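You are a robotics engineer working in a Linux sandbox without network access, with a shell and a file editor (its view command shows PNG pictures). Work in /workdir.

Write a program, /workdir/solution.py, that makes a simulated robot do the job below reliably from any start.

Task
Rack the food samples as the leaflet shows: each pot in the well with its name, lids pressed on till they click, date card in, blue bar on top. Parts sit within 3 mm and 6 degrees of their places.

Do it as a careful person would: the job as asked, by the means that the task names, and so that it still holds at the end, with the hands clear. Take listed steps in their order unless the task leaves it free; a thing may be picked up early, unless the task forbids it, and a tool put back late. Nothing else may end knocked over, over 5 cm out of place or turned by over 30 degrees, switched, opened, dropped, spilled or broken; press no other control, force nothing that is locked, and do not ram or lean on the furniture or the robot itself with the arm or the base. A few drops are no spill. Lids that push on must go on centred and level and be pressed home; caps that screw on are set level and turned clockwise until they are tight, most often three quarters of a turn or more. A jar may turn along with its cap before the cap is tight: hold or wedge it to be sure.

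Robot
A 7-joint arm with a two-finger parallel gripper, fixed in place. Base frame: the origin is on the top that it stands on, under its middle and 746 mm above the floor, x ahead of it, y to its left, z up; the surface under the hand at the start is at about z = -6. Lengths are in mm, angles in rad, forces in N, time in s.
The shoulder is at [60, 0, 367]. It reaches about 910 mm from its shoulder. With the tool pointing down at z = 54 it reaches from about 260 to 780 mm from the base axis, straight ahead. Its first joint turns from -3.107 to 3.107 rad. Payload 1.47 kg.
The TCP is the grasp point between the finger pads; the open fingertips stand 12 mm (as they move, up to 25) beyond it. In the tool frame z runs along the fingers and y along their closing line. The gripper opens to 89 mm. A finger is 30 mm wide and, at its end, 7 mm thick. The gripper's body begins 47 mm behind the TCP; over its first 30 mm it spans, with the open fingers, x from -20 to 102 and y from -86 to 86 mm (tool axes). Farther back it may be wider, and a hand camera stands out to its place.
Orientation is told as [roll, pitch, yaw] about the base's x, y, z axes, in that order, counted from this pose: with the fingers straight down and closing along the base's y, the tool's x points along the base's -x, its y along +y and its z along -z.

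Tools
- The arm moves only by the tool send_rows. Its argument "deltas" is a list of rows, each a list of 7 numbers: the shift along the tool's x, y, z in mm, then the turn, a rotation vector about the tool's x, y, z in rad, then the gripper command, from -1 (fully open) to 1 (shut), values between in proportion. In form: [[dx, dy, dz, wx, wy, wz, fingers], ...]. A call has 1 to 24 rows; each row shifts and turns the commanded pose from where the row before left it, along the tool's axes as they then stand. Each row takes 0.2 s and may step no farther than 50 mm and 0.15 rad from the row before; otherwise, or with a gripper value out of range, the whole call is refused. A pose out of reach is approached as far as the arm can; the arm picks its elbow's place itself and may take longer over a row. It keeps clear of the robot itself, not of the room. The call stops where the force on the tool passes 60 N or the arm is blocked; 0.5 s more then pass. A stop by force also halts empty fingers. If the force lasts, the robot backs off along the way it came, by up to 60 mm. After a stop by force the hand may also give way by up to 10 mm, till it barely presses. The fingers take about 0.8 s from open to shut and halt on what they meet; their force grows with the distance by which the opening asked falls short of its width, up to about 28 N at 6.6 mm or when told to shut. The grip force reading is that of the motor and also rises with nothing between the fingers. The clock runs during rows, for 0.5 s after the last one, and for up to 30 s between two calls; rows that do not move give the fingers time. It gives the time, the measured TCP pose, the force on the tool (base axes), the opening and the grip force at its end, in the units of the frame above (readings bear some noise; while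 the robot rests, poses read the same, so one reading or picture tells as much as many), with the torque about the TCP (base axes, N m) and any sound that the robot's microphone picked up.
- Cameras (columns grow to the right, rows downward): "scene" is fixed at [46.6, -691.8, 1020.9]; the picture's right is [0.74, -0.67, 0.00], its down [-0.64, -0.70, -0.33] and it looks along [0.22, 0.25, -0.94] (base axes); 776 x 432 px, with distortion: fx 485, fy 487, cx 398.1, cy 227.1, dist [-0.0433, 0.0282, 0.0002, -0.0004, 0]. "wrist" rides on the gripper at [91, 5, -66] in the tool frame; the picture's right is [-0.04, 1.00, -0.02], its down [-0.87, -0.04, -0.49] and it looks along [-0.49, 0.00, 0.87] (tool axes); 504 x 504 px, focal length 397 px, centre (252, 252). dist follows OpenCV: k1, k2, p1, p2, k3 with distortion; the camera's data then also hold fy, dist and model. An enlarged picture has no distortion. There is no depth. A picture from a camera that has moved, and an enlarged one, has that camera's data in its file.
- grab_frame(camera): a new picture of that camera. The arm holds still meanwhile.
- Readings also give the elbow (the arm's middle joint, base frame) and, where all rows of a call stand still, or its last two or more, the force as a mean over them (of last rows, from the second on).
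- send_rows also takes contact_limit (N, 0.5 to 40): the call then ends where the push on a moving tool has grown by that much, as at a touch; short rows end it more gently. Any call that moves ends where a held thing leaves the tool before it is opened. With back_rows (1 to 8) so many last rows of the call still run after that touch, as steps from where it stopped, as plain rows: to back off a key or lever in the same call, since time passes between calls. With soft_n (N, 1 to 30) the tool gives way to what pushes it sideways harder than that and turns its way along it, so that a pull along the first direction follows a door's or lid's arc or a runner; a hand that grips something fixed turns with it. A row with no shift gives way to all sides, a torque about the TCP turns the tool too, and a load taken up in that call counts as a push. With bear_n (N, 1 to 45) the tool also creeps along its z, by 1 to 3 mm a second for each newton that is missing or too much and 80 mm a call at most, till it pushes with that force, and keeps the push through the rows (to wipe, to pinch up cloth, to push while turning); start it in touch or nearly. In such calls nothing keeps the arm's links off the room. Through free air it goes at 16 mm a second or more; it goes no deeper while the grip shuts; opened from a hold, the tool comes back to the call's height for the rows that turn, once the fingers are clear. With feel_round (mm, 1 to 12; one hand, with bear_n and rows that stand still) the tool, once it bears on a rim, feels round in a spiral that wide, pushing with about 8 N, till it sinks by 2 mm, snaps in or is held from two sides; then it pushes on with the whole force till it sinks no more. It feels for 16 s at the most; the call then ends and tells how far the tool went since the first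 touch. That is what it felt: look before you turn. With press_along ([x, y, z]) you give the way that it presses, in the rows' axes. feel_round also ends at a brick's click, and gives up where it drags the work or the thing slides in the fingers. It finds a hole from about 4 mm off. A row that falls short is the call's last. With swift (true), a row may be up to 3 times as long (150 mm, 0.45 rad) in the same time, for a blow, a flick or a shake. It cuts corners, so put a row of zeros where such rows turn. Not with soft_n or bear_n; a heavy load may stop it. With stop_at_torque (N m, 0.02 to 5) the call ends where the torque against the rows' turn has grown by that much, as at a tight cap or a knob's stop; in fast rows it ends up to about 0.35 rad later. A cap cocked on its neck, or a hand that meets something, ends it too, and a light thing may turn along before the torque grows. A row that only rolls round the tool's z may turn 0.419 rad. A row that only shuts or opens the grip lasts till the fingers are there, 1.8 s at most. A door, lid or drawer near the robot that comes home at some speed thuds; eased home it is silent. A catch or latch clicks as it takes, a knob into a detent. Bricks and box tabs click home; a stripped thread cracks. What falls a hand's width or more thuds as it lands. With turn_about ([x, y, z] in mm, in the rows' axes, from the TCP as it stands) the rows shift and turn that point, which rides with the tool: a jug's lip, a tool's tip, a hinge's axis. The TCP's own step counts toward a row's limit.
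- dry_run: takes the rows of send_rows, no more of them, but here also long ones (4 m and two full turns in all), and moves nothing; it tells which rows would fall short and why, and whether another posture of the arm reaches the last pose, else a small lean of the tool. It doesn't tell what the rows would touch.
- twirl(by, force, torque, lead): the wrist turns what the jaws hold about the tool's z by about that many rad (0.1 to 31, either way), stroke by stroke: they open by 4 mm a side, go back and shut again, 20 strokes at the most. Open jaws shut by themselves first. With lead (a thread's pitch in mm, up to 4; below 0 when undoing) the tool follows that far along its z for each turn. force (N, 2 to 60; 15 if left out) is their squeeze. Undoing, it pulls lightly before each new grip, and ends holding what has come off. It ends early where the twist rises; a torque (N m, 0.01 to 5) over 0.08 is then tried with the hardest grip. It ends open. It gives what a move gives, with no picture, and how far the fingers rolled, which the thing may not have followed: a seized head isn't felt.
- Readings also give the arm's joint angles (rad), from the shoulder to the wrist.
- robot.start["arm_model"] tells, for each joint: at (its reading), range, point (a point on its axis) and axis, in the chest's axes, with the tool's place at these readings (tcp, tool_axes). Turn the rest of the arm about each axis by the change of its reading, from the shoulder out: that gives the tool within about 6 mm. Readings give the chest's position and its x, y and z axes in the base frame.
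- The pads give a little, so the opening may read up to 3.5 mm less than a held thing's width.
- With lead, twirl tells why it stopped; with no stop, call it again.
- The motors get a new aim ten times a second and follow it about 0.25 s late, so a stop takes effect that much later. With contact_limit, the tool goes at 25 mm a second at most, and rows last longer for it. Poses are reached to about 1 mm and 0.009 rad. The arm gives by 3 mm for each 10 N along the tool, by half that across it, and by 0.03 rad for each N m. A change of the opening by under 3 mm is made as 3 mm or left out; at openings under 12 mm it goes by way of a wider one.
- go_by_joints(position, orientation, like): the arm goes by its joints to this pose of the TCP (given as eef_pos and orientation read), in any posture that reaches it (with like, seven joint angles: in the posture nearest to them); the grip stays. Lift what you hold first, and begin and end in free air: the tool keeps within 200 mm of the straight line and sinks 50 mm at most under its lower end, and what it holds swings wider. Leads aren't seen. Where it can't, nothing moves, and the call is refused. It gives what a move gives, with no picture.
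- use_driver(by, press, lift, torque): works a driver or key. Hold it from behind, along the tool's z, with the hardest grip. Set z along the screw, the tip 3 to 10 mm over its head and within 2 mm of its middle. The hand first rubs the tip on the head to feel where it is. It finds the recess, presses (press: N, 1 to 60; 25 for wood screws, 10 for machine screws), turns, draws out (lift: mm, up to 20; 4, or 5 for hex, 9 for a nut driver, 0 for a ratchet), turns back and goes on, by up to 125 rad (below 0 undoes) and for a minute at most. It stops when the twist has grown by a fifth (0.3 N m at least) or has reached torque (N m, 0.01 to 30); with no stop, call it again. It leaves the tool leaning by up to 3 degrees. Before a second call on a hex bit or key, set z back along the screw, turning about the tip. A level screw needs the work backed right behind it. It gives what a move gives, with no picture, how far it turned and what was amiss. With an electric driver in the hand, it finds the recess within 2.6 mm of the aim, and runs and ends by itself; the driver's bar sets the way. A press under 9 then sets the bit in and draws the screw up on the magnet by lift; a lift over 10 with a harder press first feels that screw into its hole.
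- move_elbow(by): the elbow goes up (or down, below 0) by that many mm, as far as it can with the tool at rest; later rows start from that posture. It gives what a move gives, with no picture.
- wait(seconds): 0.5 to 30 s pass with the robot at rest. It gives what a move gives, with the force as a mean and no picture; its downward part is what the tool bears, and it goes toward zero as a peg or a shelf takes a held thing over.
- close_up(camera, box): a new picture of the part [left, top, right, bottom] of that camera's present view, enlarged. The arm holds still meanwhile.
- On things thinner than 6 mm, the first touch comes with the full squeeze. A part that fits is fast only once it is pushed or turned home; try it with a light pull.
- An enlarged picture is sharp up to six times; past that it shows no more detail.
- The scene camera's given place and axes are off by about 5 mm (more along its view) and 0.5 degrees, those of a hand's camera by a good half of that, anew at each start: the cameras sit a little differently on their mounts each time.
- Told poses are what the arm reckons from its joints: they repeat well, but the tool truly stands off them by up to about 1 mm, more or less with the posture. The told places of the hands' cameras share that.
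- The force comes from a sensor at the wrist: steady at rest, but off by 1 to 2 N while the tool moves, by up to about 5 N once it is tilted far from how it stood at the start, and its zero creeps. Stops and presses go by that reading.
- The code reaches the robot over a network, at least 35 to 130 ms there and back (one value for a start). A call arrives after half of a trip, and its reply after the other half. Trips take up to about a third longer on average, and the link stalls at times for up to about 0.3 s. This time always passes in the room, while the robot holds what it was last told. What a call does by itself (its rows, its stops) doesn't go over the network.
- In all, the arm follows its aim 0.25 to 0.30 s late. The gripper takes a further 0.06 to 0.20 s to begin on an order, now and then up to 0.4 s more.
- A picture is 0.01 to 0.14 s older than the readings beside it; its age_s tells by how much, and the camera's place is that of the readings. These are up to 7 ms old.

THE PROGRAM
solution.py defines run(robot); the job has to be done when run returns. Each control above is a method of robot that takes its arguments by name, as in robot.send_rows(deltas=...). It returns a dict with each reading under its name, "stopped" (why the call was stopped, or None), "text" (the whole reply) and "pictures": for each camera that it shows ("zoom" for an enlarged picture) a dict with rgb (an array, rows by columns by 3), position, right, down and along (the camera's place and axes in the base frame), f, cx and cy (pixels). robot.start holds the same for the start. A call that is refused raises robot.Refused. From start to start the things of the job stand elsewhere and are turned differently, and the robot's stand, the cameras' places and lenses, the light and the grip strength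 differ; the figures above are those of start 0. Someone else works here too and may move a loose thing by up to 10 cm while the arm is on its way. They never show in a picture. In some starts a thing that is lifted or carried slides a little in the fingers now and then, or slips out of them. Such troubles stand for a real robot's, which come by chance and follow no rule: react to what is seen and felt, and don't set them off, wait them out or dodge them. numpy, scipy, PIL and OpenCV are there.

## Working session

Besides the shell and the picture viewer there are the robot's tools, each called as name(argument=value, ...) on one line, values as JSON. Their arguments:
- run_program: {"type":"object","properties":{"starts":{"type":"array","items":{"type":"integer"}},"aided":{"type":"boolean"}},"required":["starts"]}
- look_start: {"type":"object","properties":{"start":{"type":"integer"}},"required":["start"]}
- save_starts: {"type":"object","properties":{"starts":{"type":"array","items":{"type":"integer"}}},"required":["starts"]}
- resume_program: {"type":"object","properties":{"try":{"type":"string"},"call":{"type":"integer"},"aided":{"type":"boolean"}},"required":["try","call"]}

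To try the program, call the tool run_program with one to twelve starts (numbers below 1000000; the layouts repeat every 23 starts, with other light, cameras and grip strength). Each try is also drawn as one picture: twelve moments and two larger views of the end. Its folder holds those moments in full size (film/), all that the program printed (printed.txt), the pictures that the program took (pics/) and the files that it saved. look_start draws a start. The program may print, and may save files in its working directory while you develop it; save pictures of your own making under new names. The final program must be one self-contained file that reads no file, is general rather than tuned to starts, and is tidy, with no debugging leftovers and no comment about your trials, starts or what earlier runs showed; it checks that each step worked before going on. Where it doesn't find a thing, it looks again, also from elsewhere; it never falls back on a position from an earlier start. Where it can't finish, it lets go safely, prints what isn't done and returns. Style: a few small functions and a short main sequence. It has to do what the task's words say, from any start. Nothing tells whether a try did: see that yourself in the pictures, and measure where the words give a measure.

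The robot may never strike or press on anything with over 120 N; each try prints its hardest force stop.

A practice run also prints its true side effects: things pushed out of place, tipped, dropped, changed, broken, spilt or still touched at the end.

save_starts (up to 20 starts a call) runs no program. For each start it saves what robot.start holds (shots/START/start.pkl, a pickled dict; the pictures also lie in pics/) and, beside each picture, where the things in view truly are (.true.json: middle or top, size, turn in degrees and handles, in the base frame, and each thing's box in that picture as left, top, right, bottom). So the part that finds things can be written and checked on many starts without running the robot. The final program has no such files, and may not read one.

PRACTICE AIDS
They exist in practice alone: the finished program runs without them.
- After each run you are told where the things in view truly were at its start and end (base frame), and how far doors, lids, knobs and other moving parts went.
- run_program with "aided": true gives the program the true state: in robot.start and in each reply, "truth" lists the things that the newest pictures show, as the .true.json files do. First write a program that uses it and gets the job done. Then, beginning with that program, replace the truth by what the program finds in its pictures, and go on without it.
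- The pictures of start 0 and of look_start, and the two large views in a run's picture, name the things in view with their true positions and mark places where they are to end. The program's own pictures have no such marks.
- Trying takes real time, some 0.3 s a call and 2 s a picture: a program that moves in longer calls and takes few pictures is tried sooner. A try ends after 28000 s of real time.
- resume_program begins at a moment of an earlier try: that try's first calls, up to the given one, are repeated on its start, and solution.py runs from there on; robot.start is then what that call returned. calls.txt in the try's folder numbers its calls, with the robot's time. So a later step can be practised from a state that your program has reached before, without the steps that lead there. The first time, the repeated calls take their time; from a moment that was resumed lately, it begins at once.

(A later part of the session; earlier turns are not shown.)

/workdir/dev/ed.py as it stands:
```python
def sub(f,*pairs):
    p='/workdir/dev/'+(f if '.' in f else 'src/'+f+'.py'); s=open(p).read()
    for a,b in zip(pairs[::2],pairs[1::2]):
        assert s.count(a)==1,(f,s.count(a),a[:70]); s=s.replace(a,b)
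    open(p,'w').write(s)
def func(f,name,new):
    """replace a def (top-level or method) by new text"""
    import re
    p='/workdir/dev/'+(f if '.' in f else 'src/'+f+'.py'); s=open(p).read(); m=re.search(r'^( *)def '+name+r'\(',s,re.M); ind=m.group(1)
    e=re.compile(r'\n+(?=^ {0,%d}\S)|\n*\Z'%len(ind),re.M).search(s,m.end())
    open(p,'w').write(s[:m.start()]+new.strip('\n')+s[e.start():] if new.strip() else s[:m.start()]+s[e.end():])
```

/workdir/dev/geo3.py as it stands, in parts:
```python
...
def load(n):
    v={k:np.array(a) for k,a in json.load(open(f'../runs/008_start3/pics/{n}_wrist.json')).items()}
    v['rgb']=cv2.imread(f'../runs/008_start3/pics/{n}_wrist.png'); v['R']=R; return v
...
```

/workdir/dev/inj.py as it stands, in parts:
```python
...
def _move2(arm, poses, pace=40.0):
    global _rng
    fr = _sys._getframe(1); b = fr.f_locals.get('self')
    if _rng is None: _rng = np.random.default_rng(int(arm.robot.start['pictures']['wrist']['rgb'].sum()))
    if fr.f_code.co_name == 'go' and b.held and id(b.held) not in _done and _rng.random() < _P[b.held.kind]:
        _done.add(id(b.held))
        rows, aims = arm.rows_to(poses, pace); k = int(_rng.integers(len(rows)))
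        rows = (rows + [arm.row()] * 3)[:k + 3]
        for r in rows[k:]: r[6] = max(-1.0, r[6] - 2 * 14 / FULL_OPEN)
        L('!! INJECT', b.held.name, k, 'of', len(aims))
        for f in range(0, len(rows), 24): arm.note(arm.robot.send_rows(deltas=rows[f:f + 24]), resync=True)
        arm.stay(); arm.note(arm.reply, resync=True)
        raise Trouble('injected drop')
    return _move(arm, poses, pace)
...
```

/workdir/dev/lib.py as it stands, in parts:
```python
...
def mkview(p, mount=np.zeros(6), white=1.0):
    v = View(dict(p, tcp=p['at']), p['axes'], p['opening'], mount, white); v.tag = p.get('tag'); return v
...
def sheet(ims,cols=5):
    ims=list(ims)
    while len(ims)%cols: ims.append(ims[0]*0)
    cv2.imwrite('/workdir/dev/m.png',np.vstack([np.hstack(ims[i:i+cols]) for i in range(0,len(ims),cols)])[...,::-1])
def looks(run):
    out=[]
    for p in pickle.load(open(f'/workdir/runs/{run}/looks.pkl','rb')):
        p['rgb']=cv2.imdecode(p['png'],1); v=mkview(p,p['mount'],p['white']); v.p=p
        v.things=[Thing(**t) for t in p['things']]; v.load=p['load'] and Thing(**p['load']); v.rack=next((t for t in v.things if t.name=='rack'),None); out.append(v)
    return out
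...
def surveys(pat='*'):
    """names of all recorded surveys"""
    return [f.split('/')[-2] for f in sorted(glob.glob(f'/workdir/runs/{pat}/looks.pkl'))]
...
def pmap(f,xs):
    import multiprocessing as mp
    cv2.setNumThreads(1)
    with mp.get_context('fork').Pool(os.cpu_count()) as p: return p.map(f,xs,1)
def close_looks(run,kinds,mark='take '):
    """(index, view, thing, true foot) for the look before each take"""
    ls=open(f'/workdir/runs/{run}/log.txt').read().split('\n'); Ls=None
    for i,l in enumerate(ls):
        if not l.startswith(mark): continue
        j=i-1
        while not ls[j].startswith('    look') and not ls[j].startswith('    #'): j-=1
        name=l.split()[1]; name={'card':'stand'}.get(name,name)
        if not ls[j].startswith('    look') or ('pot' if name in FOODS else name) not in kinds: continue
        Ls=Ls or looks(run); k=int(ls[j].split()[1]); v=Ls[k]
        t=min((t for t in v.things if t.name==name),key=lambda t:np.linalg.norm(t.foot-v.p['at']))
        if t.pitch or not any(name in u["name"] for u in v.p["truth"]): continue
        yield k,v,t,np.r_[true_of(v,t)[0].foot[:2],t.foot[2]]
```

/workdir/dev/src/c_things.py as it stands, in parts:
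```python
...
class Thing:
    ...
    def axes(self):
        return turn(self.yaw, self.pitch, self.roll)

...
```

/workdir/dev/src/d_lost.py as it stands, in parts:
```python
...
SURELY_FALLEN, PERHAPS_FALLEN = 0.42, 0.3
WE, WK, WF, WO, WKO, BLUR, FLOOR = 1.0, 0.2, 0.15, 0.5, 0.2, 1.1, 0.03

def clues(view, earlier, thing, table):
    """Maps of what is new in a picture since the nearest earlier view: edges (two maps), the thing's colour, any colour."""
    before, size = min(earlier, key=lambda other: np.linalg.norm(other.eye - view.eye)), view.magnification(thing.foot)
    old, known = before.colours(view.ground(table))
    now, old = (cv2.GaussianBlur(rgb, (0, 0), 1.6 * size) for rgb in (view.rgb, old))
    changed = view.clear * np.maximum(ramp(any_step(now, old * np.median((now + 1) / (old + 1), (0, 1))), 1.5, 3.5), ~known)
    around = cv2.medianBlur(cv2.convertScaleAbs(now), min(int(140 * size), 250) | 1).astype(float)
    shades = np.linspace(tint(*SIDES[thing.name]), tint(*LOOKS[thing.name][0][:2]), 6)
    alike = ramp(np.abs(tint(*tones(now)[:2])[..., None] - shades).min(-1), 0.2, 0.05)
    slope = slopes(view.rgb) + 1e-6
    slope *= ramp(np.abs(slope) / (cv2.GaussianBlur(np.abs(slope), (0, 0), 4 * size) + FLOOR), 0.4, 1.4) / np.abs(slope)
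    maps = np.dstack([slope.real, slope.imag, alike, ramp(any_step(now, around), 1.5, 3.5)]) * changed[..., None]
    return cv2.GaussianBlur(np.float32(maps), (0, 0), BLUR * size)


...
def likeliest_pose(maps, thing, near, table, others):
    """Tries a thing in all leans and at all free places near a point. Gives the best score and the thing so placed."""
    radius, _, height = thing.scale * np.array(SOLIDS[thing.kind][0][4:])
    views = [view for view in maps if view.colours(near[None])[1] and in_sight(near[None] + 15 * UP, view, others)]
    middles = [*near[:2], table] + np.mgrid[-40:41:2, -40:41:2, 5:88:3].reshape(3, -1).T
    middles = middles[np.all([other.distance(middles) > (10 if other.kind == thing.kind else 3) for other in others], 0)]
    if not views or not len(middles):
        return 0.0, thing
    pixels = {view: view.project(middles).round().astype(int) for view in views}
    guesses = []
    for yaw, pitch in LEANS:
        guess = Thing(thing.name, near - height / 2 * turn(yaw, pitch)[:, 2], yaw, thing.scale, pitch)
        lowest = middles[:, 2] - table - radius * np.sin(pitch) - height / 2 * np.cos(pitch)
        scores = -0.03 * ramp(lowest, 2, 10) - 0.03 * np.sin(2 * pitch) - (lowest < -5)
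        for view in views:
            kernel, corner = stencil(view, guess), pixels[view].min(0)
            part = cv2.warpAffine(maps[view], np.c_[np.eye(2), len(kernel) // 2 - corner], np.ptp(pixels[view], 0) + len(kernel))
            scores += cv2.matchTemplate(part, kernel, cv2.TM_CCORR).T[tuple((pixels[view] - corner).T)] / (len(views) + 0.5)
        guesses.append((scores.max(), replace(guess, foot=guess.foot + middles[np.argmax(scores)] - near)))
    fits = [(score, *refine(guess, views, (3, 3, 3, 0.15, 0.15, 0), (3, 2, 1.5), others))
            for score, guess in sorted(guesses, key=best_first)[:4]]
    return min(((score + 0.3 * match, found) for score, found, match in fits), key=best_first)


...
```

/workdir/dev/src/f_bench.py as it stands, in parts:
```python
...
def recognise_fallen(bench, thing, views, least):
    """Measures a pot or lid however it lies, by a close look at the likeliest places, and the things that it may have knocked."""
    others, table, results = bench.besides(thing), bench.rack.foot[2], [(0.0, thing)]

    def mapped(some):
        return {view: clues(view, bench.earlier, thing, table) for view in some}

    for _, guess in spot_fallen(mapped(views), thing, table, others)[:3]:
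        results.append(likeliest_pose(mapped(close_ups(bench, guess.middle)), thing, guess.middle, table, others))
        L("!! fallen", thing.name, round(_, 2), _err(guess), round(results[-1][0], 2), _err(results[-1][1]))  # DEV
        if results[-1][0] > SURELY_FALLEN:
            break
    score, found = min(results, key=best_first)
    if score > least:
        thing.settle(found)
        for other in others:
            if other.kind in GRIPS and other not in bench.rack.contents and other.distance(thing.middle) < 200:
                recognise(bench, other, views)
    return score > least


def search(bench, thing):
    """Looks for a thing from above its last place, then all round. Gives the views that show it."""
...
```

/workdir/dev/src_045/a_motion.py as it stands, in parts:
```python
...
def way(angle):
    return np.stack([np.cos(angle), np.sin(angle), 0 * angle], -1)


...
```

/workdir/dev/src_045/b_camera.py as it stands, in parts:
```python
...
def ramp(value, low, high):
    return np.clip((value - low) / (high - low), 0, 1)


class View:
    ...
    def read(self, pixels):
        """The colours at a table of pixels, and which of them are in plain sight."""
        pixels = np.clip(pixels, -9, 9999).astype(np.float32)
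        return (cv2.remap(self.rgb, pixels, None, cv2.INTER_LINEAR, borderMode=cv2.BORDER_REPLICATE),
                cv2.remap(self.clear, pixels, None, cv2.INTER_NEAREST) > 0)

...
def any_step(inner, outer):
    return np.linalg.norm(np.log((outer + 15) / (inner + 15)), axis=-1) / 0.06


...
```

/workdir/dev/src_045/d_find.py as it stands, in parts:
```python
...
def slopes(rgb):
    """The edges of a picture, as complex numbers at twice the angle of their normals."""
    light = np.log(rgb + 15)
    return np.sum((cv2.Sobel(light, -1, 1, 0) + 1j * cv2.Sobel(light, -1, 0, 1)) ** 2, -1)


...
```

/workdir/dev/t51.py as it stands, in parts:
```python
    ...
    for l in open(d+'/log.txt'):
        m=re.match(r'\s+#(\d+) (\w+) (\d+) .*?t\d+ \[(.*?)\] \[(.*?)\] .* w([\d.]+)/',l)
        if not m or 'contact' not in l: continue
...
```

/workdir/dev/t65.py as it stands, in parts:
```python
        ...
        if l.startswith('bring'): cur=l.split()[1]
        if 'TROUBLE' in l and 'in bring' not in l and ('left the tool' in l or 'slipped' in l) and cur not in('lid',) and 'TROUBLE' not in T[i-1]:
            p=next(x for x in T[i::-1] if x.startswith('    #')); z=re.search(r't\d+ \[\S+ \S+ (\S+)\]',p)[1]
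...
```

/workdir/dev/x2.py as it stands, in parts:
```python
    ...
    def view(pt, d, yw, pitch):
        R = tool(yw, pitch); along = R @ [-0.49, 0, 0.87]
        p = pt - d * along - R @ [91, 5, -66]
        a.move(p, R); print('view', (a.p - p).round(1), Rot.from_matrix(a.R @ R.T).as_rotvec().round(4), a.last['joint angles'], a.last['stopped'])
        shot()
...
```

run_program(starts=[165,168,169,171,173,176,182,184], aided=true)

```text
start 165: the program ran to its end; ended at 1856 s after 1159 calls; force stops 0; side effects: none; picture: runs/046_start165/film.png
truly, at the start (base frame, mm): sample rack middle [327.0, -359.0, 43.0], turned -87.0 degrees; stew sample pot middle [229.0, -58.0, 27.0], turned -132.0 degrees; rice sample pot middle [150.0, -342.0, 27.0], turned -62.0 degrees; peas sample pot middle [401.0, -66.0, 27.0], turned 85.0 degrees; beetroot sample pot middle [475.0, -236.0, 27.0], turned 18.0 degrees; custard sample pot middle [532.0, -45.0, 27.0], turned 148.0 degrees; date card middle [470.0, -372.0, 58.0], turned -81.0 degrees; keeper bar middle [90.0, -404.0, 14.0], turned -93.0 degrees; pot lid middle [452.0, -505.0, 6.0], turned 72.0 degrees; pot lid middle [390.0, -692.0, 6.0], turned -29.0 degrees; pot lid middle [216.0, -705.0, 6.0], turned 169.0 degrees; pot lid middle [207.0, -631.0, 6.0], turned -100.0 degrees; pot lid middle [432.0, -572.0, 6.0], turned -106.0 degrees; card stand middle [473.0, -372.0, 11.0], turned -81.0 degrees; leaflet middle [621.0, -324.0, 131.0], turned -90.0 degrees
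truly, at the end (base frame, mm): sample rack middle [327.0, -359.0, 43.0], turned -87.0 degrees; stew sample pot middle [324.0, -244.0, 38.0], turned 69.0 degrees; rice sample pot middle [327.0, -302.0, 38.0], turned -70.0 degrees; peas sample pot middle [329.0, -359.0, 38.0], turned 38.0 degrees; beetroot sample pot middle [332.0, -417.0, 38.0], turned 4.0 degrees; custard sample pot middle [334.0, -473.0, 38.0], turned 3.0 degrees; date card middle [374.0, -356.0, 65.0], turned -87.0 degrees; keeper bar middle [328.0, -358.0, 84.0], turned -87.0 degrees; pot lid middle [324.0, -244.0, 62.0], turned 11.0 degrees; pot lid middle [332.0, -417.0, 62.0], turned -48.0 degrees; pot lid middle [334.0, -473.0, 62.0], turned -134.0 degrees; pot lid middle [329.0, -359.0, 62.0], turned -113.0 degrees; pot lid middle [327.0, -302.0, 62.0], turned -133.0 degrees; card stand middle [473.0, -372.0, 11.0], turned -82.0 degrees; leaflet middle [621.0, -324.0, 131.0], turned -90.0 degrees

start 168: the program ran to its end; ended at 1580 s after 983 calls; force stops 0; side effects: none; picture: runs/046_start168/film.png
truly, at the start (base frame, mm): sample rack middle [419.0, 34.0, 39.0], turned -33.0 degrees; stew sample pot middle [519.0, 120.0, 24.0], turned -141.0 degrees; rice sample pot middle [298.0, -169.0, 24.0], turned 15.0 degrees; peas sample pot middle [254.0, 366.0, 24.0], turned 156.0 degrees; beetroot sample pot middle [394.0, 310.0, 24.0], turned 80.0 degrees; custard sample pot middle [442.0, 198.0, 24.0], turned -75.0 degrees; date card middle [637.0, -42.0, 53.0], turned -39.0 degrees; keeper bar middle [364.0, -66.0, 13.0], turned -39.0 degrees; pot lid middle [542.0, -207.0, 4.0], turned -55.0 degrees; pot lid middle [413.0, -226.0, 4.0], turned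 55.0 degrees; pot lid middle [500.0, -275.0, 4.0], turned 60.0 degrees; pot lid middle [651.0, -127.0, 4.0], turned -98.0 degrees; pot lid middle [629.0, -258.0, 4.0], turned -101.0 degrees; leaflet middle [704.0, 190.0, 121.0], turned -38.0 degrees; card stand middle [638.0, -40.0, 9.0], turned -39.0 degrees
truly, at the end (base frame, mm): sample rack middle [419.0, 34.0, 39.0], turned -33.0 degrees; stew sample pot middle [331.0, 95.0, 34.0], turned 139.0 degrees; peas sample pot middle [419.0, 35.0, 34.0], turned 23.0 degrees; beetroot sample pot middle [465.0, 5.0, 34.0], turned -96.0 degrees; custard sample pot middle [509.0, -24.0, 34.0], turned -3.0 degrees; date card middle [441.0, 68.0, 59.0], turned -33.0 degrees; keeper bar middle [420.0, 35.0, 77.0], turned -33.0 degrees; pot lid middle [419.0, 35.0, 56.0], turned -143.0 degrees; pot lid middle [331.0, 95.0, 56.0], turned 49.0 degrees; pot lid middle [376.0, 65.0, 56.0], turned 117.0 degrees; pot lid middle [465.0, 5.0, 56.0], turned -55.0 degrees; pot lid middle [509.0, -24.0, 56.0], turned -79.0 degrees; card stand middle [638.0, -40.0, 9.0], turned -39.0 degrees; leaflet middle [704.0, 190.0, 121.0], turned -38.0 degrees

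start 169: the program ran to its end; ended at 2135 s after 1371 calls; force stops 0; side effects: none; picture: runs/046_start169/film.png
truly, at the start (base frame, mm): sample rack middle [212.0, -384.0, 41.0], turned -92.0 degrees; stew sample pot middle [316.0, -280.0, 25.0], turned -164.0 degrees; rice sample pot middle [349.0, -50.0, 25.0], turned -113.0 degrees; peas sample pot middle [245.0, -121.0, 25.0], turned -75.0 degrees; beetroot sample pot middle [16.0, -421.0, 25.0], turned -119.0 degrees; custard sample pot middle [232.0, -61.0, 25.0], turned 145.0 degrees; date card middle [393.0, -532.0, 55.0], turned -63.0 degrees; keeper bar middle [107.0, -392.0, 14.0], turned -87.0 degrees; pot lid middle [102.0, -612.0, 5.0], turned -141.0 degrees; pot lid middle [175.0, -708.0, 5.0], turned -41.0 degrees; pot lid middle [37.0, -539.0, 5.0], turned 47.0 degrees; pot lid middle [241.0, -726.0, 5.0], turned -167.0 degrees; pot lid middle [353.0, -672.0, 5.0], turned 23.0 degrees; leaflet middle [514.0, -275.0, 125.0], turned -81.0 degrees; card stand middle [390.0, -533.0, 10.0], turned -63.0 degrees
truly, at the end (base frame, mm): sample rack middle [212.0, -384.0, 41.0], turned -92.0 degrees; custard sample pot middle [211.0, -493.0, 36.0], turned 52.0 degrees; date card middle [256.0, -384.0, 62.0], turned -92.0 degrees; keeper bar middle [213.0, -384.0, 80.0], turned -92.0 degrees; pot lid middle [214.0, -384.0, 59.0], turned -142.0 degrees; pot lid middle [218.0, -274.0, 59.0], turned -99.0 degrees; pot lid middle [211.0, -493.0, 59.0], turned 138.0 degrees; pot lid middle [212.0, -439.0, 59.0], turned 176.0 degrees; pot lid middle [217.0, -329.0, 59.0], turned 35.0 degrees; leaflet middle [514.0, -275.0, 125.0], turned -81.0 degrees; card stand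 middle [390.0, -533.0, 10.0], turned -64.0 degrees

start 171: the program ran to its end; ended at 1796 s after 1128 calls; force stops 0; side effects: none; picture: runs/046_start171/film.png
truly, at the start (base frame, mm): sample rack middle [466.0, -204.0, 35.0], turned -49.0 degrees; stew sample pot middle [286.0, 156.0, 19.0], turned 114.0 degrees; rice sample pot middle [371.0, 6.0, 19.0], turned -39.0 degrees; peas sample pot middle [278.0, -342.0, 19.0], turned 35.0 degrees; custard sample pot middle [179.0, -282.0, 19.0], turned -48.0 degrees; date card middle [656.0, -199.0, 48.0], turned -67.0 degrees; keeper bar middle [343.0, -263.0, 8.0], turned -42.0 degrees; pot lid middle [658.0, -423.0, 0.0], turned -50.0 degrees; pot lid middle [361.0, -379.0, 0.0], turned 57.0 degrees; pot lid middle [584.0, -115.0, 0.0], turned 169.0 degrees; pot lid middle [506.0, -548.0, 0.0], turned 149.0 degrees; pot lid middle [632.0, -488.0, 0.0], turned 151.0 degrees
truly, at the end (base frame, mm): sample rack middle [467.0, -204.0, 35.0], turned -49.0 degrees; peas sample pot middle [468.0, -203.0, 30.0], turned -124.0 degrees; beetroot sample pot middle [502.0, -243.0, 30.0], turned -10.0 degrees; date card middle [501.0, -175.0, 55.0], turned -49.0 degrees; keeper bar middle [467.0, -203.0, 73.0], turned -49.0 degrees; pot lid middle [397.0, -120.0, 52.0], turned -3.0 degrees; pot lid middle [468.0, -203.0, 52.0], turned 56.0 degrees; pot lid middle [538.0, -285.0, 52.0], turned -161.0 degrees; pot lid middle [502.0, -243.0, 52.0], turned -116.0 degrees; pot lid middle [432.0, -161.0, 52.0], turned 132.0 degrees; card stand middle [654.0, -200.0, 5.0], turned -67.0 degrees; leaflet middle [618.0, 67.0, 117.0], turned -39.0 degrees

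start 173: the program ran to its end; ended at 1314 s after 1029 calls; force stops 0; side effects: none; picture: runs/046_start173/film.png
truly, at the start (base frame, mm): sample rack middle [294.0, 318.0, 41.0], turned -1.0 degrees; stew sample pot middle [-8.0, 273.0, 25.0], turned -145.0 degrees; rice sample pot middle [198.0, 451.0, 25.0], turned 133.0 degrees; peas sample pot middle [89.0, 424.0, 25.0], turned 167.0 degrees; beetroot sample pot middle [302.0, 77.0, 25.0], turned 88.0 degrees; custard sample pot middle [-66.0, 367.0, 25.0], turned -116.0 degrees; date card middle [358.0, 517.0, 54.0], turned 14.0 degrees; keeper bar middle [255.0, 193.0, 14.0], turned 14.0 degrees; pot lid middle [586.0, 272.0, 6.0], turned 141.0 degrees; pot lid middle [694.0, 245.0, 6.0], turned -151.0 degrees; pot lid middle [600.0, 187.0, 6.0], turned -68.0 degrees; pot lid middle [663.0, 357.0, 6.0], turned -161.0 degrees; pot lid middle [497.0, 540.0, 6.0], turned -41.0 degrees
truly, at the end (base frame, mm): sample rack middle [294.0, 318.0, 41.0], turned -1.0 degrees; stew sample pot middle [-62.0, 193.0, 25.0], turned -145.0 degrees; rice sample pot middle [198.0, 451.0, 25.0], turned 133.0 degrees; peas sample pot middle [89.0, 424.0, 25.0], turned 167.0 degrees; beetroot sample pot middle [302.0, 77.0, 25.0], turned 88.0 degrees; custard sample pot middle [-66.0, 367.0, 25.0], turned -116.0 degrees; date card middle [358.0, 517.0, 54.0], turned 14.0 degrees; keeper bar middle [255.0, 193.0, 14.0], turned 14.0 degrees; pot lid middle [586.0, 272.0, 6.0], turned 141.0 degrees; pot lid middle [694.0, 245.0, 6.0], turned -151.0 degrees; pot lid middle [600.0, 187.0, 6.0], turned -68.0 degrees; pot lid middle [663.0, 357.0, 6.0], turned -161.0 degrees; pot lid middle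 [497.0, 540.0, 6.0], turned -41.0 degrees
Stopped: the stew was not found. Not done: pots, lids, date card, bar.

start 176: the program ran to its end; ended at 1011 s after 653 calls; force stops 0; side effects: none; picture: runs/046_start176/film.png
truly, at the start (base frame, mm): sample rack middle [516.0, 282.0, 41.0], turned -121.0 degrees; stew sample pot middle [295.0, 287.0, 25.0], turned 45.0 degrees; rice sample pot middle [636.0, 247.0, 25.0], turned -176.0 degrees; peas sample pot middle [314.0, 460.0, 25.0], turned 96.0 degrees; beetroot sample pot middle [807.0, 401.0, 25.0], turned -8.0 degrees; custard sample pot middle [691.0, 503.0, 25.0], turned 134.0 degrees; date card middle [541.0, 64.0, 56.0], turned -103.0 degrees; keeper bar middle [411.0, 291.0, 13.0], turned -119.0 degrees; pot lid middle [320.0, 93.0, 4.0], turned -50.0 degrees; pot lid middle [331.0, -41.0, 4.0], turned 26.0 degrees; pot lid middle [429.0, -102.0, 4.0], turned -49.0 degrees; pot lid middle [184.0, 269.0, 4.0], turned 0.0 degrees; card stand middle [544.0, 63.0, 10.0], turned -103.0 degrees
truly, at the end (base frame, mm): sample rack middle [516.0, 282.0, 41.0], turned -121.0 degrees; stew sample pot middle [752.0, 349.0, 18.0], turned 42.0 degrees; rice sample pot middle [636.0, 247.0, 25.0], turned -176.0 degrees; peas sample pot middle [314.0, 460.0, 25.0], turned 96.0 degrees; beetroot sample pot middle [808.0, 401.0, 25.0], turned -8.0 degrees; custard sample pot middle [691.0, 503.0, 25.0], turned 134.0 degrees; date card middle [541.0, 64.0, 56.0], turned -103.0 degrees; keeper bar middle [411.0, 291.0, 13.0], turned -119.0 degrees; pot lid middle [320.0, 93.0, 4.0], turned -50.0 degrees; pot lid middle [331.0, -41.0, 4.0], turned 26.0 degrees; pot lid middle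 [429.0, -102.0, 4.0], turned -49.0 degrees; pot lid middle [184.0, 269.0, 4.0], turned 0.0 degrees; pot lid middle [402.0, 35.0, 4.0], turned -43.0 degrees; leaflet middle [719.0, 59.0, 128.0], turned -120.0 degrees
Stopped: the stew is not in its place. Not done: pots, lids, date card, bar.

start 182: the program ran to its end; ended at 1872 s after 1132 calls; force stops 0; side effects: none; picture: runs/046_start182/film.png
truly, at the start (base frame, mm): sample rack middle [141.0, -383.0, 41.0], turned -95.0 degrees; stew sample pot middle [304.0, -363.0, 25.0], turned 144.0 degrees; rice sample pot middle [-32.0, -338.0, 25.0], turned -26.0 degrees; peas sample pot middle [257.0, -64.0, 25.0], turned -39.0 degrees; custard sample pot middle [306.0, -244.0, 25.0], turned 88.0 degrees; date card middle [282.0, -516.0, 55.0], turned -116.0 degrees; keeper bar middle [38.0, -354.0, 13.0], turned -92.0 degrees; pot lid middle [-90.0, -530.0, 5.0], turned 101.0 degrees; pot lid middle [154.0, -624.0, 5.0], turned 57.0 degrees; pot lid middle [-47.0, -687.0, 5.0], turned 87.0 degrees; pot lid middle [126.0, -710.0, 5.0], turned -144.0 degrees; pot lid middle [52.0, -596.0, 5.0], turned -63.0 degrees; leaflet middle [458.0, -261.0, 125.0], turned -88.0 degrees; card stand middle [284.0, -517.0, 10.0], turned -116.0 degrees
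truly, at the end (base frame, mm): sample rack middle [141.0, -383.0, 41.0], turned -95.0 degrees; stew sample pot middle [153.0, -274.0, 36.0], turned 108.0 degrees; rice sample pot middle [148.0, -329.0, 36.0], turned -136.0 degrees; peas sample pot middle [143.0, -384.0, 36.0], turned 114.0 degrees; beetroot sample pot middle [139.0, -440.0, 36.0], turned -124.0 degrees; custard sample pot middle [133.0, -494.0, 36.0], turned 40.0 degrees; date card middle [186.0, -387.0, 62.0], turned -95.0 degrees; keeper bar middle [143.0, -384.0, 80.0], turned -95.0 degrees; pot lid middle [133.0, -494.0, 59.0], turned 110.0 degrees; pot lid middle [143.0, -384.0, 59.0], turned 39.0 degrees; pot lid middle [139.0, -440.0, 59.0], turned 99.0 degrees; pot lid middle [148.0, -329.0, 59.0], turned -148.0 degrees; pot lid middle [153.0, -274.0, 59.0], turned -68.0 degrees; card stand middle [284.0, -517.0, 10.0], turned -116.0 degrees

start 184: the program ran to its end; ended at 1624 s after 978 calls; force stops 0; side effects: none; picture: runs/046_start184/film.png
truly, at the start (base frame, mm): sample rack middle [253.0, -333.0, 40.0], turned -79.0 degrees; stew sample pot middle [359.0, -131.0, 23.0], turned 37.0 degrees; rice sample pot middle [192.0, -103.0, 23.0], turned -99.0 degrees; peas sample pot middle [352.0, -231.0, 23.0], turned -46.0 degrees; beetroot sample pot middle [26.0, -331.0, 23.0], turned -102.0 degrees; custard sample pot middle [426.0, 1.0, 23.0], turned 34.0 degrees; date card middle [411.0, -461.0, 55.0], turned -103.0 degrees; keeper bar middle [115.0, -350.0, 10.0], turned -77.0 degrees; pot lid middle [46.0, -435.0, 1.0], turned -53.0 degrees; pot lid middle [331.0, -614.0, 1.0], turned -14.0 degrees; pot lid middle [126.0, -572.0, 1.0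], turned -23.0 degrees; pot lid middle [434.0, -730.0, 1.0], turned -56.0 degrees; pot lid middle [110.0, -724.0, 1.0], turned 114.0 degrees; leaflet middle [560.0, -321.0, 131.0], turned -86.0 degrees; card stand middle [409.0, -460.0, 6.0], turned -103.0 degrees
truly, at the end (base frame, mm): sample rack middle [253.0, -333.0, 40.0], turned -79.0 degrees; stew sample pot middle [231.0, -214.0, 34.0], turned 157.0 degrees; rice sample pot middle [243.0, -273.0, 34.0], turned 140.0 degrees; peas sample pot middle [255.0, -332.0, 34.0], turned -81.0 degrees; beetroot sample pot middle [265.0, -391.0, 34.0], turned -35.0 degrees; custard sample pot middle [277.0, -449.0, 34.0], turned -68.0 degrees; date card middle [300.0, -324.0, 62.0], turned -79.0 degrees; keeper bar middle [255.0, -333.0, 82.0], turned -79.0 degrees; pot lid middle [255.0, -332.0, 59.0], turned -59.0 degrees; pot lid middle [243.0, -273.0, 59.0], turned -34.0 degrees; pot lid middle [231.0, -214.0, 59.0], turned -117.0 degrees; pot lid middle [265.0, -391.0, 59.0], turned 0.0 degrees; pot lid middle [277.0, -449.0, 59.0], turned 125.0 degrees; card stand middle [409.0, -460.0, 6.0], turned -103.0 degrees; leaflet middle [560.0, -321.0, 131.0], turned -86.0 degrees
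```

```bash
cd /workdir/dev && cat > inj.sh <<'E'
#!/bin/bash
# inj.sh PATTERN : per run, drops, fallen-finder results that are off, troubles
for d in /workdir/runs/$1; do echo "== $(basename $d)"; python3 - $d/log.txt <<'P'
import sys,re,numpy as np
out=[];n=0
for l in open(sys.argv[1]):
    if m:=re.match(r'\s+#(\d+)',l): n=m[1]
    if l.startswith('!! INJECT'): out.append('DROP '+l.split()[2][:4])
    elif l.startswith('!! fallen'):
        m=re.search(r'(\S+) err\[([^]]*)\] tilt (\S+)/\S+ true (\S+)$',l)
        if not m: out.append('f?'+l.split()[-2]); continue
        e=np.linalg.norm([float(x) for x in m[2].split()])
        out.append(f'f{m[1]}'+(f'(#{n} e{e:.0f} {float(m[3]):.0f}/{m[4]})' if e>4 or m[4]!='None' and abs(np.sin(np.radians(float(m[3])-float(m[4]))))>.15 else ''))
    elif ('TROUBLE' in l or 'HEARD' in l) and 'injected' not in l and 'in bring' not in l: out.append(f'#{n} '+re.sub(r'!! (TROUBLE in )?|the |hand did not arrive |stopped in row','',l.strip())[:48])
print(' | '.join(out))
P
done
E
chmod +x inj.sh; ./inj.sh '046_*'
```

```text
== 046_start165
DROP stew | f0.55 | f0.54 | DROP rice | f0.21(#256 e217 100/0) | f0.2(#276 e188 79/0) | f0.07(#296 e292 94/0) | f0.43 | DROP peas | f0.54 | DROP beet | f0.58 | DROP lid | f0.74 | DROP lid | f0.86 | #861 reach_round fingers did not get round lid | DROP lid | f0.72 | f0.7
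== 046_start168
DROP stew | f0.5 | DROP rice | f0.64 | DROP peas | f0.54(#310 e2 13/4) | DROP beet | f0.7 | DROP cust | f0.6 | DROP lid | f0.75 | DROP lid | f0.8 | DROP lid | f0.72
== 046_start169
DROP stew | f0.56 | DROP rice | f0.61 | f0.61 | #270 take ( 6: held thing left tool; commanded pose i | f0.59 | DROP peas | f0.66 | #438 set_down ( 12: held thing left tool; commanded p | f0.62 | DROP cust | f0.75 | DROP lid | f1.01 | #708 insert ( 10: held thing left tool; commanded pos | f1.0 | DROP lid | DROP lid | f0.74 | f0.73(#984 e1 11/0) | f0.72(#1031 e2 25/0) | #1051 take lid is not between fingers | f1.03 | DROP lid | f0.82
== 046_start171
DROP rice | f0.62 | DROP peas | f0.56(#231 e5 78/77) | DROP beet | f0.6 | DROP cust | f0.66 | DROP lid | f0.97 | DROP lid | f1.04 | DROP lid | f0.93 | DROP lid | f0.94 | DROP lid | f0.99
== 046_start173
f0.23(#97 e82 89/0) | f0.24(#117 e60 89/0) | f0.25(#137 e69 89/0) | f0.38(#176 e324 93/0) | f0.25(#196 e67 90/0) | f0.24(#216 e71 98/0) | f0.0(#263 e324 93/0) | f0.0(#283 e324 93/0) | f0.43(#303 e304 75/0) | #303 plan_grasp no way to take stew | #303 approach no way to take stew | f0.0(#352 e305 75/0) | f0.43(#373 e320 94/0) | f0.38(#421 e278 91/0) | f0.38(#441 e196 85/0) | f0.44(#461 e309 51/0) | #461 plan_grasp no way to take stew | #461 approach no way to take stew | f0.0(#509 e309 51/0) | f0.4(#530 e315 92/0) | f0.33(#551 e284 95/0) | f0.34(#590 e348 92/0) | f0.38(#611 e276 26/0) | f0.37(#632 e281 101/0) | #634 plan_grasp no way to take stew | #634 approach no way to take stew | f0.0(#682 e276 26/0) | f0.0(#702 e276 26/0) | f0.0(#723 e276 26/0) | f0.3(#761 e362 93/0) | f0.37(#781 e312 95/0) | f0.0(#801 e276 26/0) | #803 plan_grasp no way to take stew | #803 approach no way to take stew | f0.5(#850 e5 5/0) | #852 plan_grasp no way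 to take stew | #852 approach no way to take stew | f0.0 | f0.0 | f0.0 | f0.0 | f0.0 | f0.0 | #1017 search stew was not found
== 046_start176
DROP stew | f0.51 | #113 plan_grasp no way to take stew | #113 approach no way to take stew | f0.53 | #163 plan_grasp no way to take stew | #163 approach no way to take stew | f0.52 | #212 plan_grasp no way to take stew | #212 approach no way to take stew | f0.5 | #261 plan_grasp no way to take stew | #261 approach no way to take stew | f0.53 | #310 plan_grasp no way to take stew | #310 approach no way to take stew | f0.5 | #359 plan_grasp no way to take stew | #359 approach no way to take stew | f0.54 | #408 plan_grasp no way to take stew | #408 approach no way to take stew | f0.53 | #457 plan_grasp no way to take stew | #457 approach no way to take stew | f0.53 | #506 plan_grasp no way to take stew | #506 approach no way to take stew | f0.54 | #555 plan_grasp no way to take stew | #555 approach no way to take stew | f0.53 | #604 plan_grasp no way to take stew | #604 approach no way to take stew | f0.52
== 046_start182
DROP rice | f0.61 | DROP peas | f0.6(#244 e5 93/89) | f0.61(#292 e5 92/89) | DROP beet | f0.55 | DROP cust | f0.43(#516 e38 92/89) | f0.43(#564 e38 94/89) | f0.45(#611 e38 93/89) | #632 take ( 6: held thing left tool; commanded pose i | f0.52 | DROP lid | f0.48(#862 e10 20/0) | DROP lid | f0.66
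== 046_start184
DROP stew | f0.54 | DROP rice | f0.76 | DROP beet | f0.55 | DROP cust | f0.74 | DROP lid | f0.77(#527 e1 11/170) | f0.79(#575 e1 11/170) | DROP lid | DROP lid | f0.92
```

```bash
cd /workdir/dev && cat > t67.py <<'E'
# RUN:CALL ... : the four close-ups before a call
from lib import *
ims=[]
for run,c in [a.split(':') for a in sys.argv[1:]]:
    V=[v for v in looks(run) if v.p['call']<=int(c) and v.p['f']>500][-4:]
    ims+=[cv2.resize(np.clip(v.rgb*1.2,0,255).astype(np.uint8),(300,300),interpolation=cv2.INTER_AREA) for v in V]
sheet(ims,4)
E
grep -m5 -A0 -E 'moved rice' ../runs/046_start165/log.txt; python3 t67.py 046_start182:516 046_start169:1031 046_start182:862 046_start173:850
```

```text
      moved rice sample pot [150.0, -342.0, 27.0] [306.0, -307.0, 61.0] tilt 0
--
      moved rice sample pot [306.0, -307.0, 61.0] [186.0, -396.0, 27.0] tilt 0
--
      moved rice sample pot [186.0, -396.0, 27.0] [326.0, -301.0, 93.0] tilt 0
--
      moved rice sample pot [326.0, -301.0, 93.0] [327.0, -302.0, 38.0] tilt 0
```

View /workdir/dev/m.png

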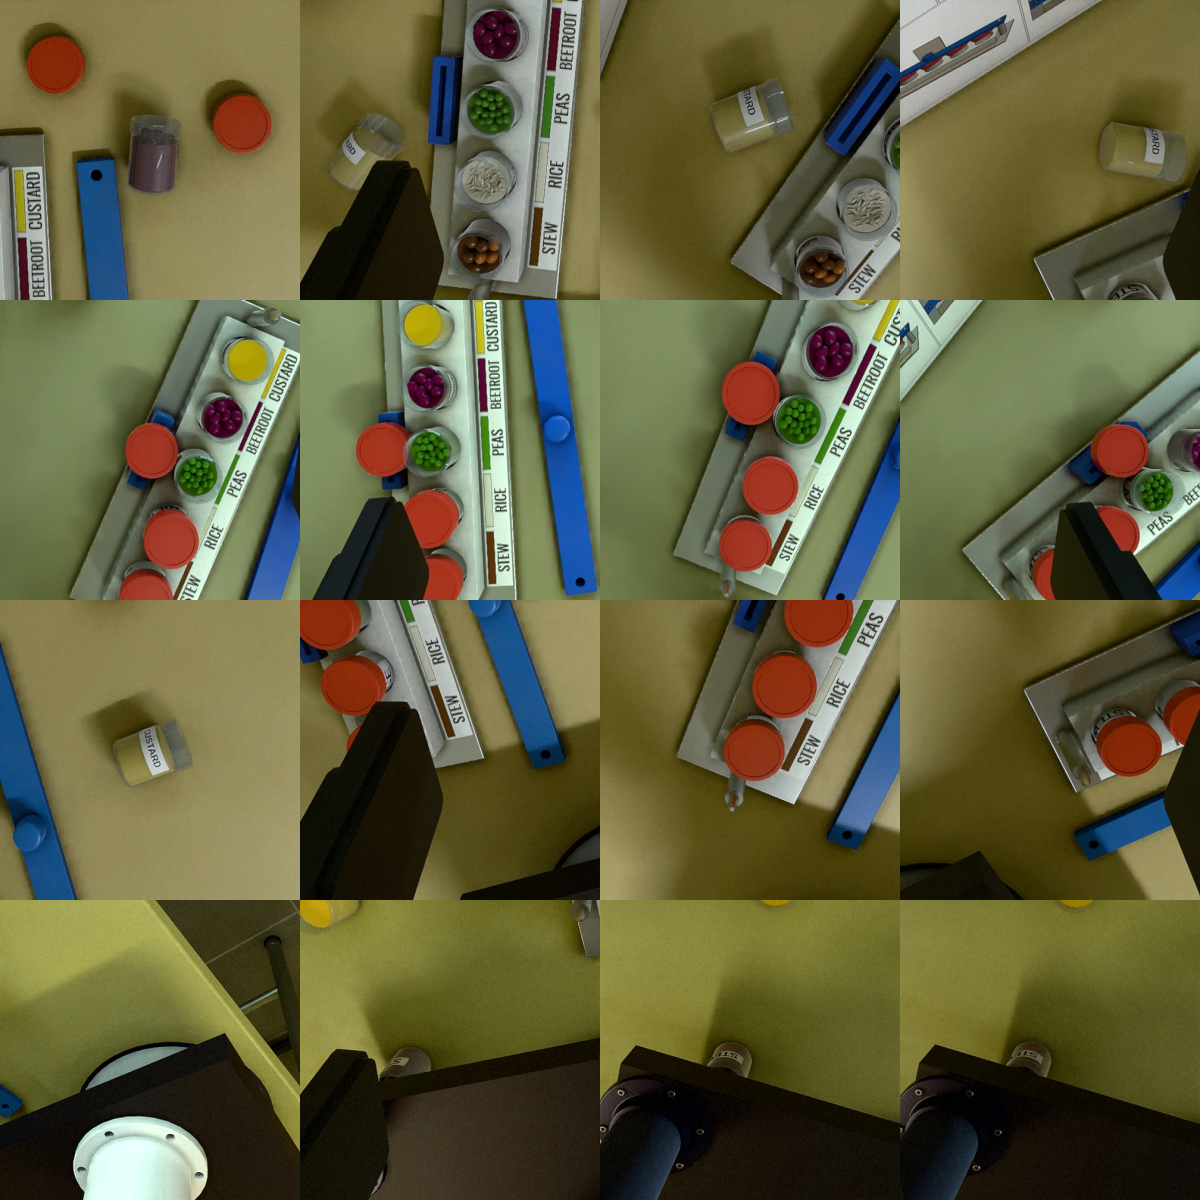

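```bash
cd /workdir/dev && cat > t66.py <<'E'
# stage-2 test set -> stage2.pkl
import lib,re
from lib import *
rng=np.random.default_rng(0); out=[]
for run in surveys('04[5-9]_*'):
    T=open(f'/workdir/runs/{run}/log.txt').read().split('\n'); V=None; seen=set()
    for i,l in enumerate(T):
        if not l.startswith('!! fallen'): continue
        V=V or looks(run); k=int(next(x for x in T[i::-1] if x.startswith('    look')).split()[1]); name=l.split()[2]
        W=V[k-6:k+1:2]; E=re.findall(r'err\[([^]]*)\]',l)
        A=np.zeros((3,3)); b=np.zeros(3)
        for v in W:
            d=v.axes@[252-v.p['cx'],252-v.p['cy'],v.p['f']]; d/=np.linalg.norm(d); M=np.eye(3)-np.outer(d,d); A+=M; b+=M@v.eye
        A[2,2]+=5; b[2]+=5*20; near=np.linalg.solve(A,b)
        us=[u for v in W for u in v.p['truth'] if name in u['name']]
        known=[t for t in W[0].things if t.name==name]
        if name=='lid':
            us=[u for u in us if min(np.linalg.norm(t.middle-u['centre']) for t in known)>4]
            allu=[u for v in V[k-14:k] for u in v.p['truth'] if name in u['name']]
            t=max(known,key=lambda t:min(np.linalg.norm(t.middle-u['centre']) for u in allu))
        else: t=known[0]
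        u=min(us,key=lambda u:np.linalg.norm(near-u['centre']),default=None)
        e=np.linalg.norm([float(x) for x in E[0].split()]) if len(E)==2 else 999
        if e<48 and u: near=u['centre']+min(e,36)*way(np.array(rng.uniform(0,7)))
        elif e<75: continue
        else: u=None
        key=(name,*(np.round(np.array(u['centre'])/4) if u else np.round(near[:2]/40)))
        if key in seen: continue
        seen.add(key)
        Ea=[v for v in V if v.rack][:6]; Ea=list({min(Ea,key=lambda o:np.linalg.norm(o.eye-v.eye)) for v in W})
        slim=lambda v:{a:b for a,b in v.p.items() if a!='rgb'}
        out.append(dict(run=run,k=k,W=[slim(v) for v in W],E=[slim(v) for v in Ea],ti=W[0].things.index(t),near=near,u=u))
pickle.dump(out,open('stage2.pkl','wb')); print(len(out),sum(c['u'] is not None for c in out))
E
python3 t66.py; cat > t68.py <<'E'
import lib
from lib import *
def mk(p):
    p=dict(p,rgb=cv2.imdecode(p['png'],1)); return mkview(p,p['mount'],p['white'])
C=pickle.load(open('stage2.pkl','rb'))
def one(i):
    c=C[i]; W=[mk(p) for p in c['W']]; E=[mk(p) for p in c['E']]; th=[Thing(**t) for t in c['W'][0]['things']]; t=th[c['ti']]; table=th[1].foot[2]
    s,f=lib.likeliest_pose({v:lib.clues(v,E,t,table) for v in W},t,c['near'],table,[o for o in th if o is not t])
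    u=c['u']
    if not u: return i,t.name,s,None,None
    tilt=u['tilt'] if t.kind=='pot' else min(u['tilt'],180-u['tilt'])
    return i,t.name,s,np.linalg.norm(f.middle-u['centre']),abs(abs(np.degrees(f.pitch))-tilt)
if __name__=='__main__':
  for var in sys.argv[1:] or ['']:
    exec(var,vars(lib)); t0=time.time(); R=pmap(one,range(len(C)))
    good=sorted((round(float(s),2),n[:3],i) for i,n,s,e,a in R if e is not None and e<5 and a<10)
    print(var,f'{time.time()-t0:.0f}s good',len(good),'low',good[:7])
    print('  off',[f'{i}{n[:3]} {s:.2f} e{e:.0f} a{a:.0f}' for i,n,s,e,a in R if e is not None and not(e<5 and a<10)])
    print('  false',sorted(((round(float(s),2),n[:3],i) for i,n,s,e,a in R if e is None),reverse=True)[:8])
E
python3 t68.py
```

```text
109 85
Still running in the background as job /tmp/bash_jobs.1000/b691623097b8 (pid 18018).
```

```bash
cat /tmp/bash_jobs.1000/b691623097b8/std*; cd /workdir/dev; cat > t69.py <<'E'
from t68 import *
import cProfile,pstats
cv2.setNumThreads(1)
cProfile.run('one(3)','p.out'); pstats.Stats('p.out').sort_stats('cumtime').print_stats(14)
E
python3 t69.py | grep -E '^ +[0-9]' | cut -c1-110
```

```text
109 85
 597s good 76 low [(0.0, 'lid', 108), (0.44, 'ric', 46), (0.47, 'bee', 24), (0.48, 'ste', 12), (0.49, 'ste', 52), (0.5, 'bee', 34), (0.51, 'ste', 94)]
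  off ['1ric 0.39 e13 a10', '3ste 0.44 e2 a18', '58lid 0.80 e4 a20', '69lid 0.74 e4 a19', '73pea 0.53 e16 a20', '83ste 0.00 e324 a93', '97pea 0.61 e5 a4', '99cus 0.44 e38 a3', '101lid 0.00 e40 a0']
  false [(0.51, 'ste', 82), (0.44, 'ste', 89), (0.42, 'ste', 86), (0.4, 'ste', 88), (0.37, 'ste', 14), (0.36, 'ste', 93), (0.36, 'ste', 15), (0.36, 'ste', 13)]
         1026253 function calls (1026072 primitive calls) in 8.310 seconds
        1    0.000    0.000    8.310    8.310 {built-in method builtins.exec}
        1    0.001    0.001    8.310    8.310 <string>:1(<module>)
        1    0.000    0.000    8.309    8.309 /workdir/dev/t68.py:6(one)
        1    0.173    0.173    7.894    7.894 <string>:828(likeliest_pose)
      411    5.506    0.013    5.506    0.013 {matchTemplate}
      411    0.047    0.000    0.595    0.001 <string>:812(stencil)
    12286    0.588    0.000    0.588    0.000 {method 'reduce' of 'numpy.ufunc' objects}
        4    0.000    0.000    0.568    0.142 <string>:548(refine)
        4    0.000    0.000    0.513    0.128 <string>:354(fit)
      411    0.472    0.001    0.472    0.001 {warpAffine}
```

```bash
cd /workdir/dev && python3 - <<'E'
from ed import *
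sub('d_lost','''    maps = np.dstack([slope.real, slope.imag, alike, ramp(any_step(now, around), 1.5, 3.5)]) * changed[..., None]
''','''    slope *= np.maximum(changed, PL * view.clear * ramp(cv2.GaussianBlur(np.abs(slopes(old)), (0, 0), 3 * size), P1, P0))
    maps = np.dstack([slope.real, slope.imag, alike * changed, ramp(any_step(now, around), 1.5, 3.5) * changed])
''','WE, WK, WF,','PL, P1, P0 = 1.0, 0.02, 0.005\nWE, WK, WF,')
sub('t68.py','R=pmap(one,range(len(C)))','R=pmap(one,eval(os.environ.get("I","range(len(C))")))')
E
export I=1,3,73,99,46,24,12,52,34,94,82,89,86,88,14,93,15,13; python3 t68.py 'PL=1' 'PL=1;P1=1e9;P0=1e8' 'PL=0.6;P1=1e9;P0=1e8' 'PL=1;P1=.02;P0=.005;WF=.05' 
```

```text
PL=1 103s good 6 low [(0.44, 'ric', 46), (0.47, 'bee', 24), (0.49, 'ste', 12), (0.49, 'ste', 52), (0.51, 'bee', 34), (0.52, 'ste', 94)]
  off ['1ric 0.39 e13 a10', '3ste 0.44 e2 a18', '73pea 0.53 e16 a20', '99cus 0.45 e38 a3']
  false [(0.51, 'ste', 82), (0.44, 'ste', 89), (0.42, 'ste', 86), (0.4, 'ste', 88), (0.37, 'ste', 14), (0.36, 'ste', 93), (0.36, 'ste', 15), (0.36, 'ste', 13)]
PL=1;P1=1e9;P0=1e8 105s good 6 low [(0.47, 'bee', 24), (0.47, 'ric', 46), (0.5, 'ste', 12), (0.5, 'ste', 52), (0.52, 'bee', 34), (0.52, 'ste', 94)]
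  off ['1ric 0.40 e13 a10', '3ste 0.45 e9 a1', '73pea 0.53 e16 a20', '99cus 0.45 e38 a3']
  false [(0.51, 'ste', 82), (0.44, 'ste', 89), (0.44, 'ste', 86), (0.4, 'ste', 88), (0.37, 'ste', 15), (0.36, 'ste', 93), (0.36, 'ste', 13), (0.34, 'ste', 14)]
PL=0.6;P1=1e9;P0=1e8 103s good 6 low [(0.45, 'ric', 46), (0.47, 'bee', 24), (0.49, 'ste', 12), (0.49, 'ste', 52), (0.5, 'bee', 34), (0.51, 'ste', 94)]
  off ['1ric 0.39 e13 a10', '3ste 0.44 e2 a18', '73pea 0.53 e16 a20', '99cus 0.45 e38 a3']
  false [(0.51, 'ste', 82), (0.44, 'ste', 89), (0.43, 'ste', 86), (0.4, 'ste', 88), (0.36, 'ste', 93), (0.36, 'ste', 15), (0.36, 'ste', 13), (0.34, 'ste', 14)]
PL=1;P1=.02;P0=.005;WF=.05 100s good 7 low [(0.42, 'bee', 24), (0.43, 'cus', 99), (0.43, 'ric', 46), (0.43, 'ste', 12), (0.45, 'ste', 52), (0.47, 'bee', 34), (0.47, 'ste', 94)]
  off ['1ric 0.37 e13 a10', '3ste 0.41 e2 a18', '73pea 0.48 e16 a20']
  false [(0.48, 'ste', 82), (0.4, 'ste', 89), (0.38, 'ste', 86), (0.33, 'ste', 93), (0.33, 'ste', 88), (0.33, 'ste', 15), (0.33, 'ste', 13), (0.31, 'ste', 14)]
```

```bash
cd /workdir/dev && python3 - <<'E'
from ed import *
sub('d_lost','''    slope *= np.maximum(changed, PL * view.clear * ramp(cv2.GaussianBlur(np.abs(slopes(old)), (0, 0), 3 * size), P1, P0))
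''','''    slope *= view.clear
''','PL, P1, P0 = 1.0, 0.02, 0.005','WM, NG = 0.3, 4','key=best_first)[:4]]','key=best_first)[:NG]]','score + 0.3 * match','score + WM * match')
E
export I=1,3,73,99,58,69,46,24,12,52,34,94,82,89,86,88,14,93,15,13; python3 t68.py 'WF=.08;WM=.6;NG=10' 'WF=.08;WM=.3;NG=10;BLUR=.7' 'WF=.0;WM=.6;NG=10;BLUR=1.1;WK=.3' 
```

```text
WF=.08;WM=.6;NG=10 117s good 8 low [(0.62, 'cus', 99), (0.63, 'bee', 24), (0.64, 'ste', 12), (0.66, 'ric', 1), (0.67, 'bee', 34), (0.67, 'ste', 94), (0.68, 'ric', 46)]
  off ['3ste 0.70 e7 a7', '73pea 0.69 e16 a20', '58lid 1.02 e4 a20', '69lid 0.93 e4 a19']
  false [(0.77, 'ste', 82), (0.66, 'ste', 86), (0.65, 'ste', 89), (0.56, 'ste', 93), (0.52, 'ste', 88), (0.48, 'ste', 13), (0.47, 'ste', 15), (0.43, 'ste', 14)]
WF=.08;WM=.3;NG=10;BLUR=.7 118s good 7 low [(0.45, 'bee', 24), (0.46, 'cus', 99), (0.48, 'ste', 12), (0.49, 'ric', 46), (0.5, 'ste', 52), (0.51, 'ste', 94), (0.53, 'bee', 34)]
  off ['1ric 0.40 e13 a10', '3ste 0.47 e7 a7', '73pea 0.51 e16 a20', '58lid 0.82 e4 a20', '69lid 0.76 e4 a19']
  false [(0.5, 'ste', 82), (0.43, 'ste', 86), (0.42, 'ste', 89), (0.38, 'ste', 93), (0.37, 'ste', 88), (0.37, 'ste', 15), (0.35, 'ste', 13), (0.34, 'ste', 14)]
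WF=.0;WM=.6;NG=10;BLUR=1.1;WK=.3 112s good 7 low [(0.62, 'bee', 24), (0.62, 'ste', 12), (0.67, 'bee', 34), (0.67, 'ste', 94), (0.68, 'ric', 1), (0.69, 'ste', 52), (0.7, 'ric', 46)]
  off ['3ste 0.70 e7 a7', '73pea 0.70 e16 a20', '99cus 0.59 e38 a3', '58lid 1.02 e4 a20', '69lid 0.95 e4 a19']
  false [(0.8, 'ste', 82), (0.66, 'ste', 86), (0.6, 'ste', 88), (0.57, 'ste', 93), (0.52, 'ste', 15), (0.51, 'ste', 13), (0.49, 'ste', 14), (0.44, 'ste', 89)]
```

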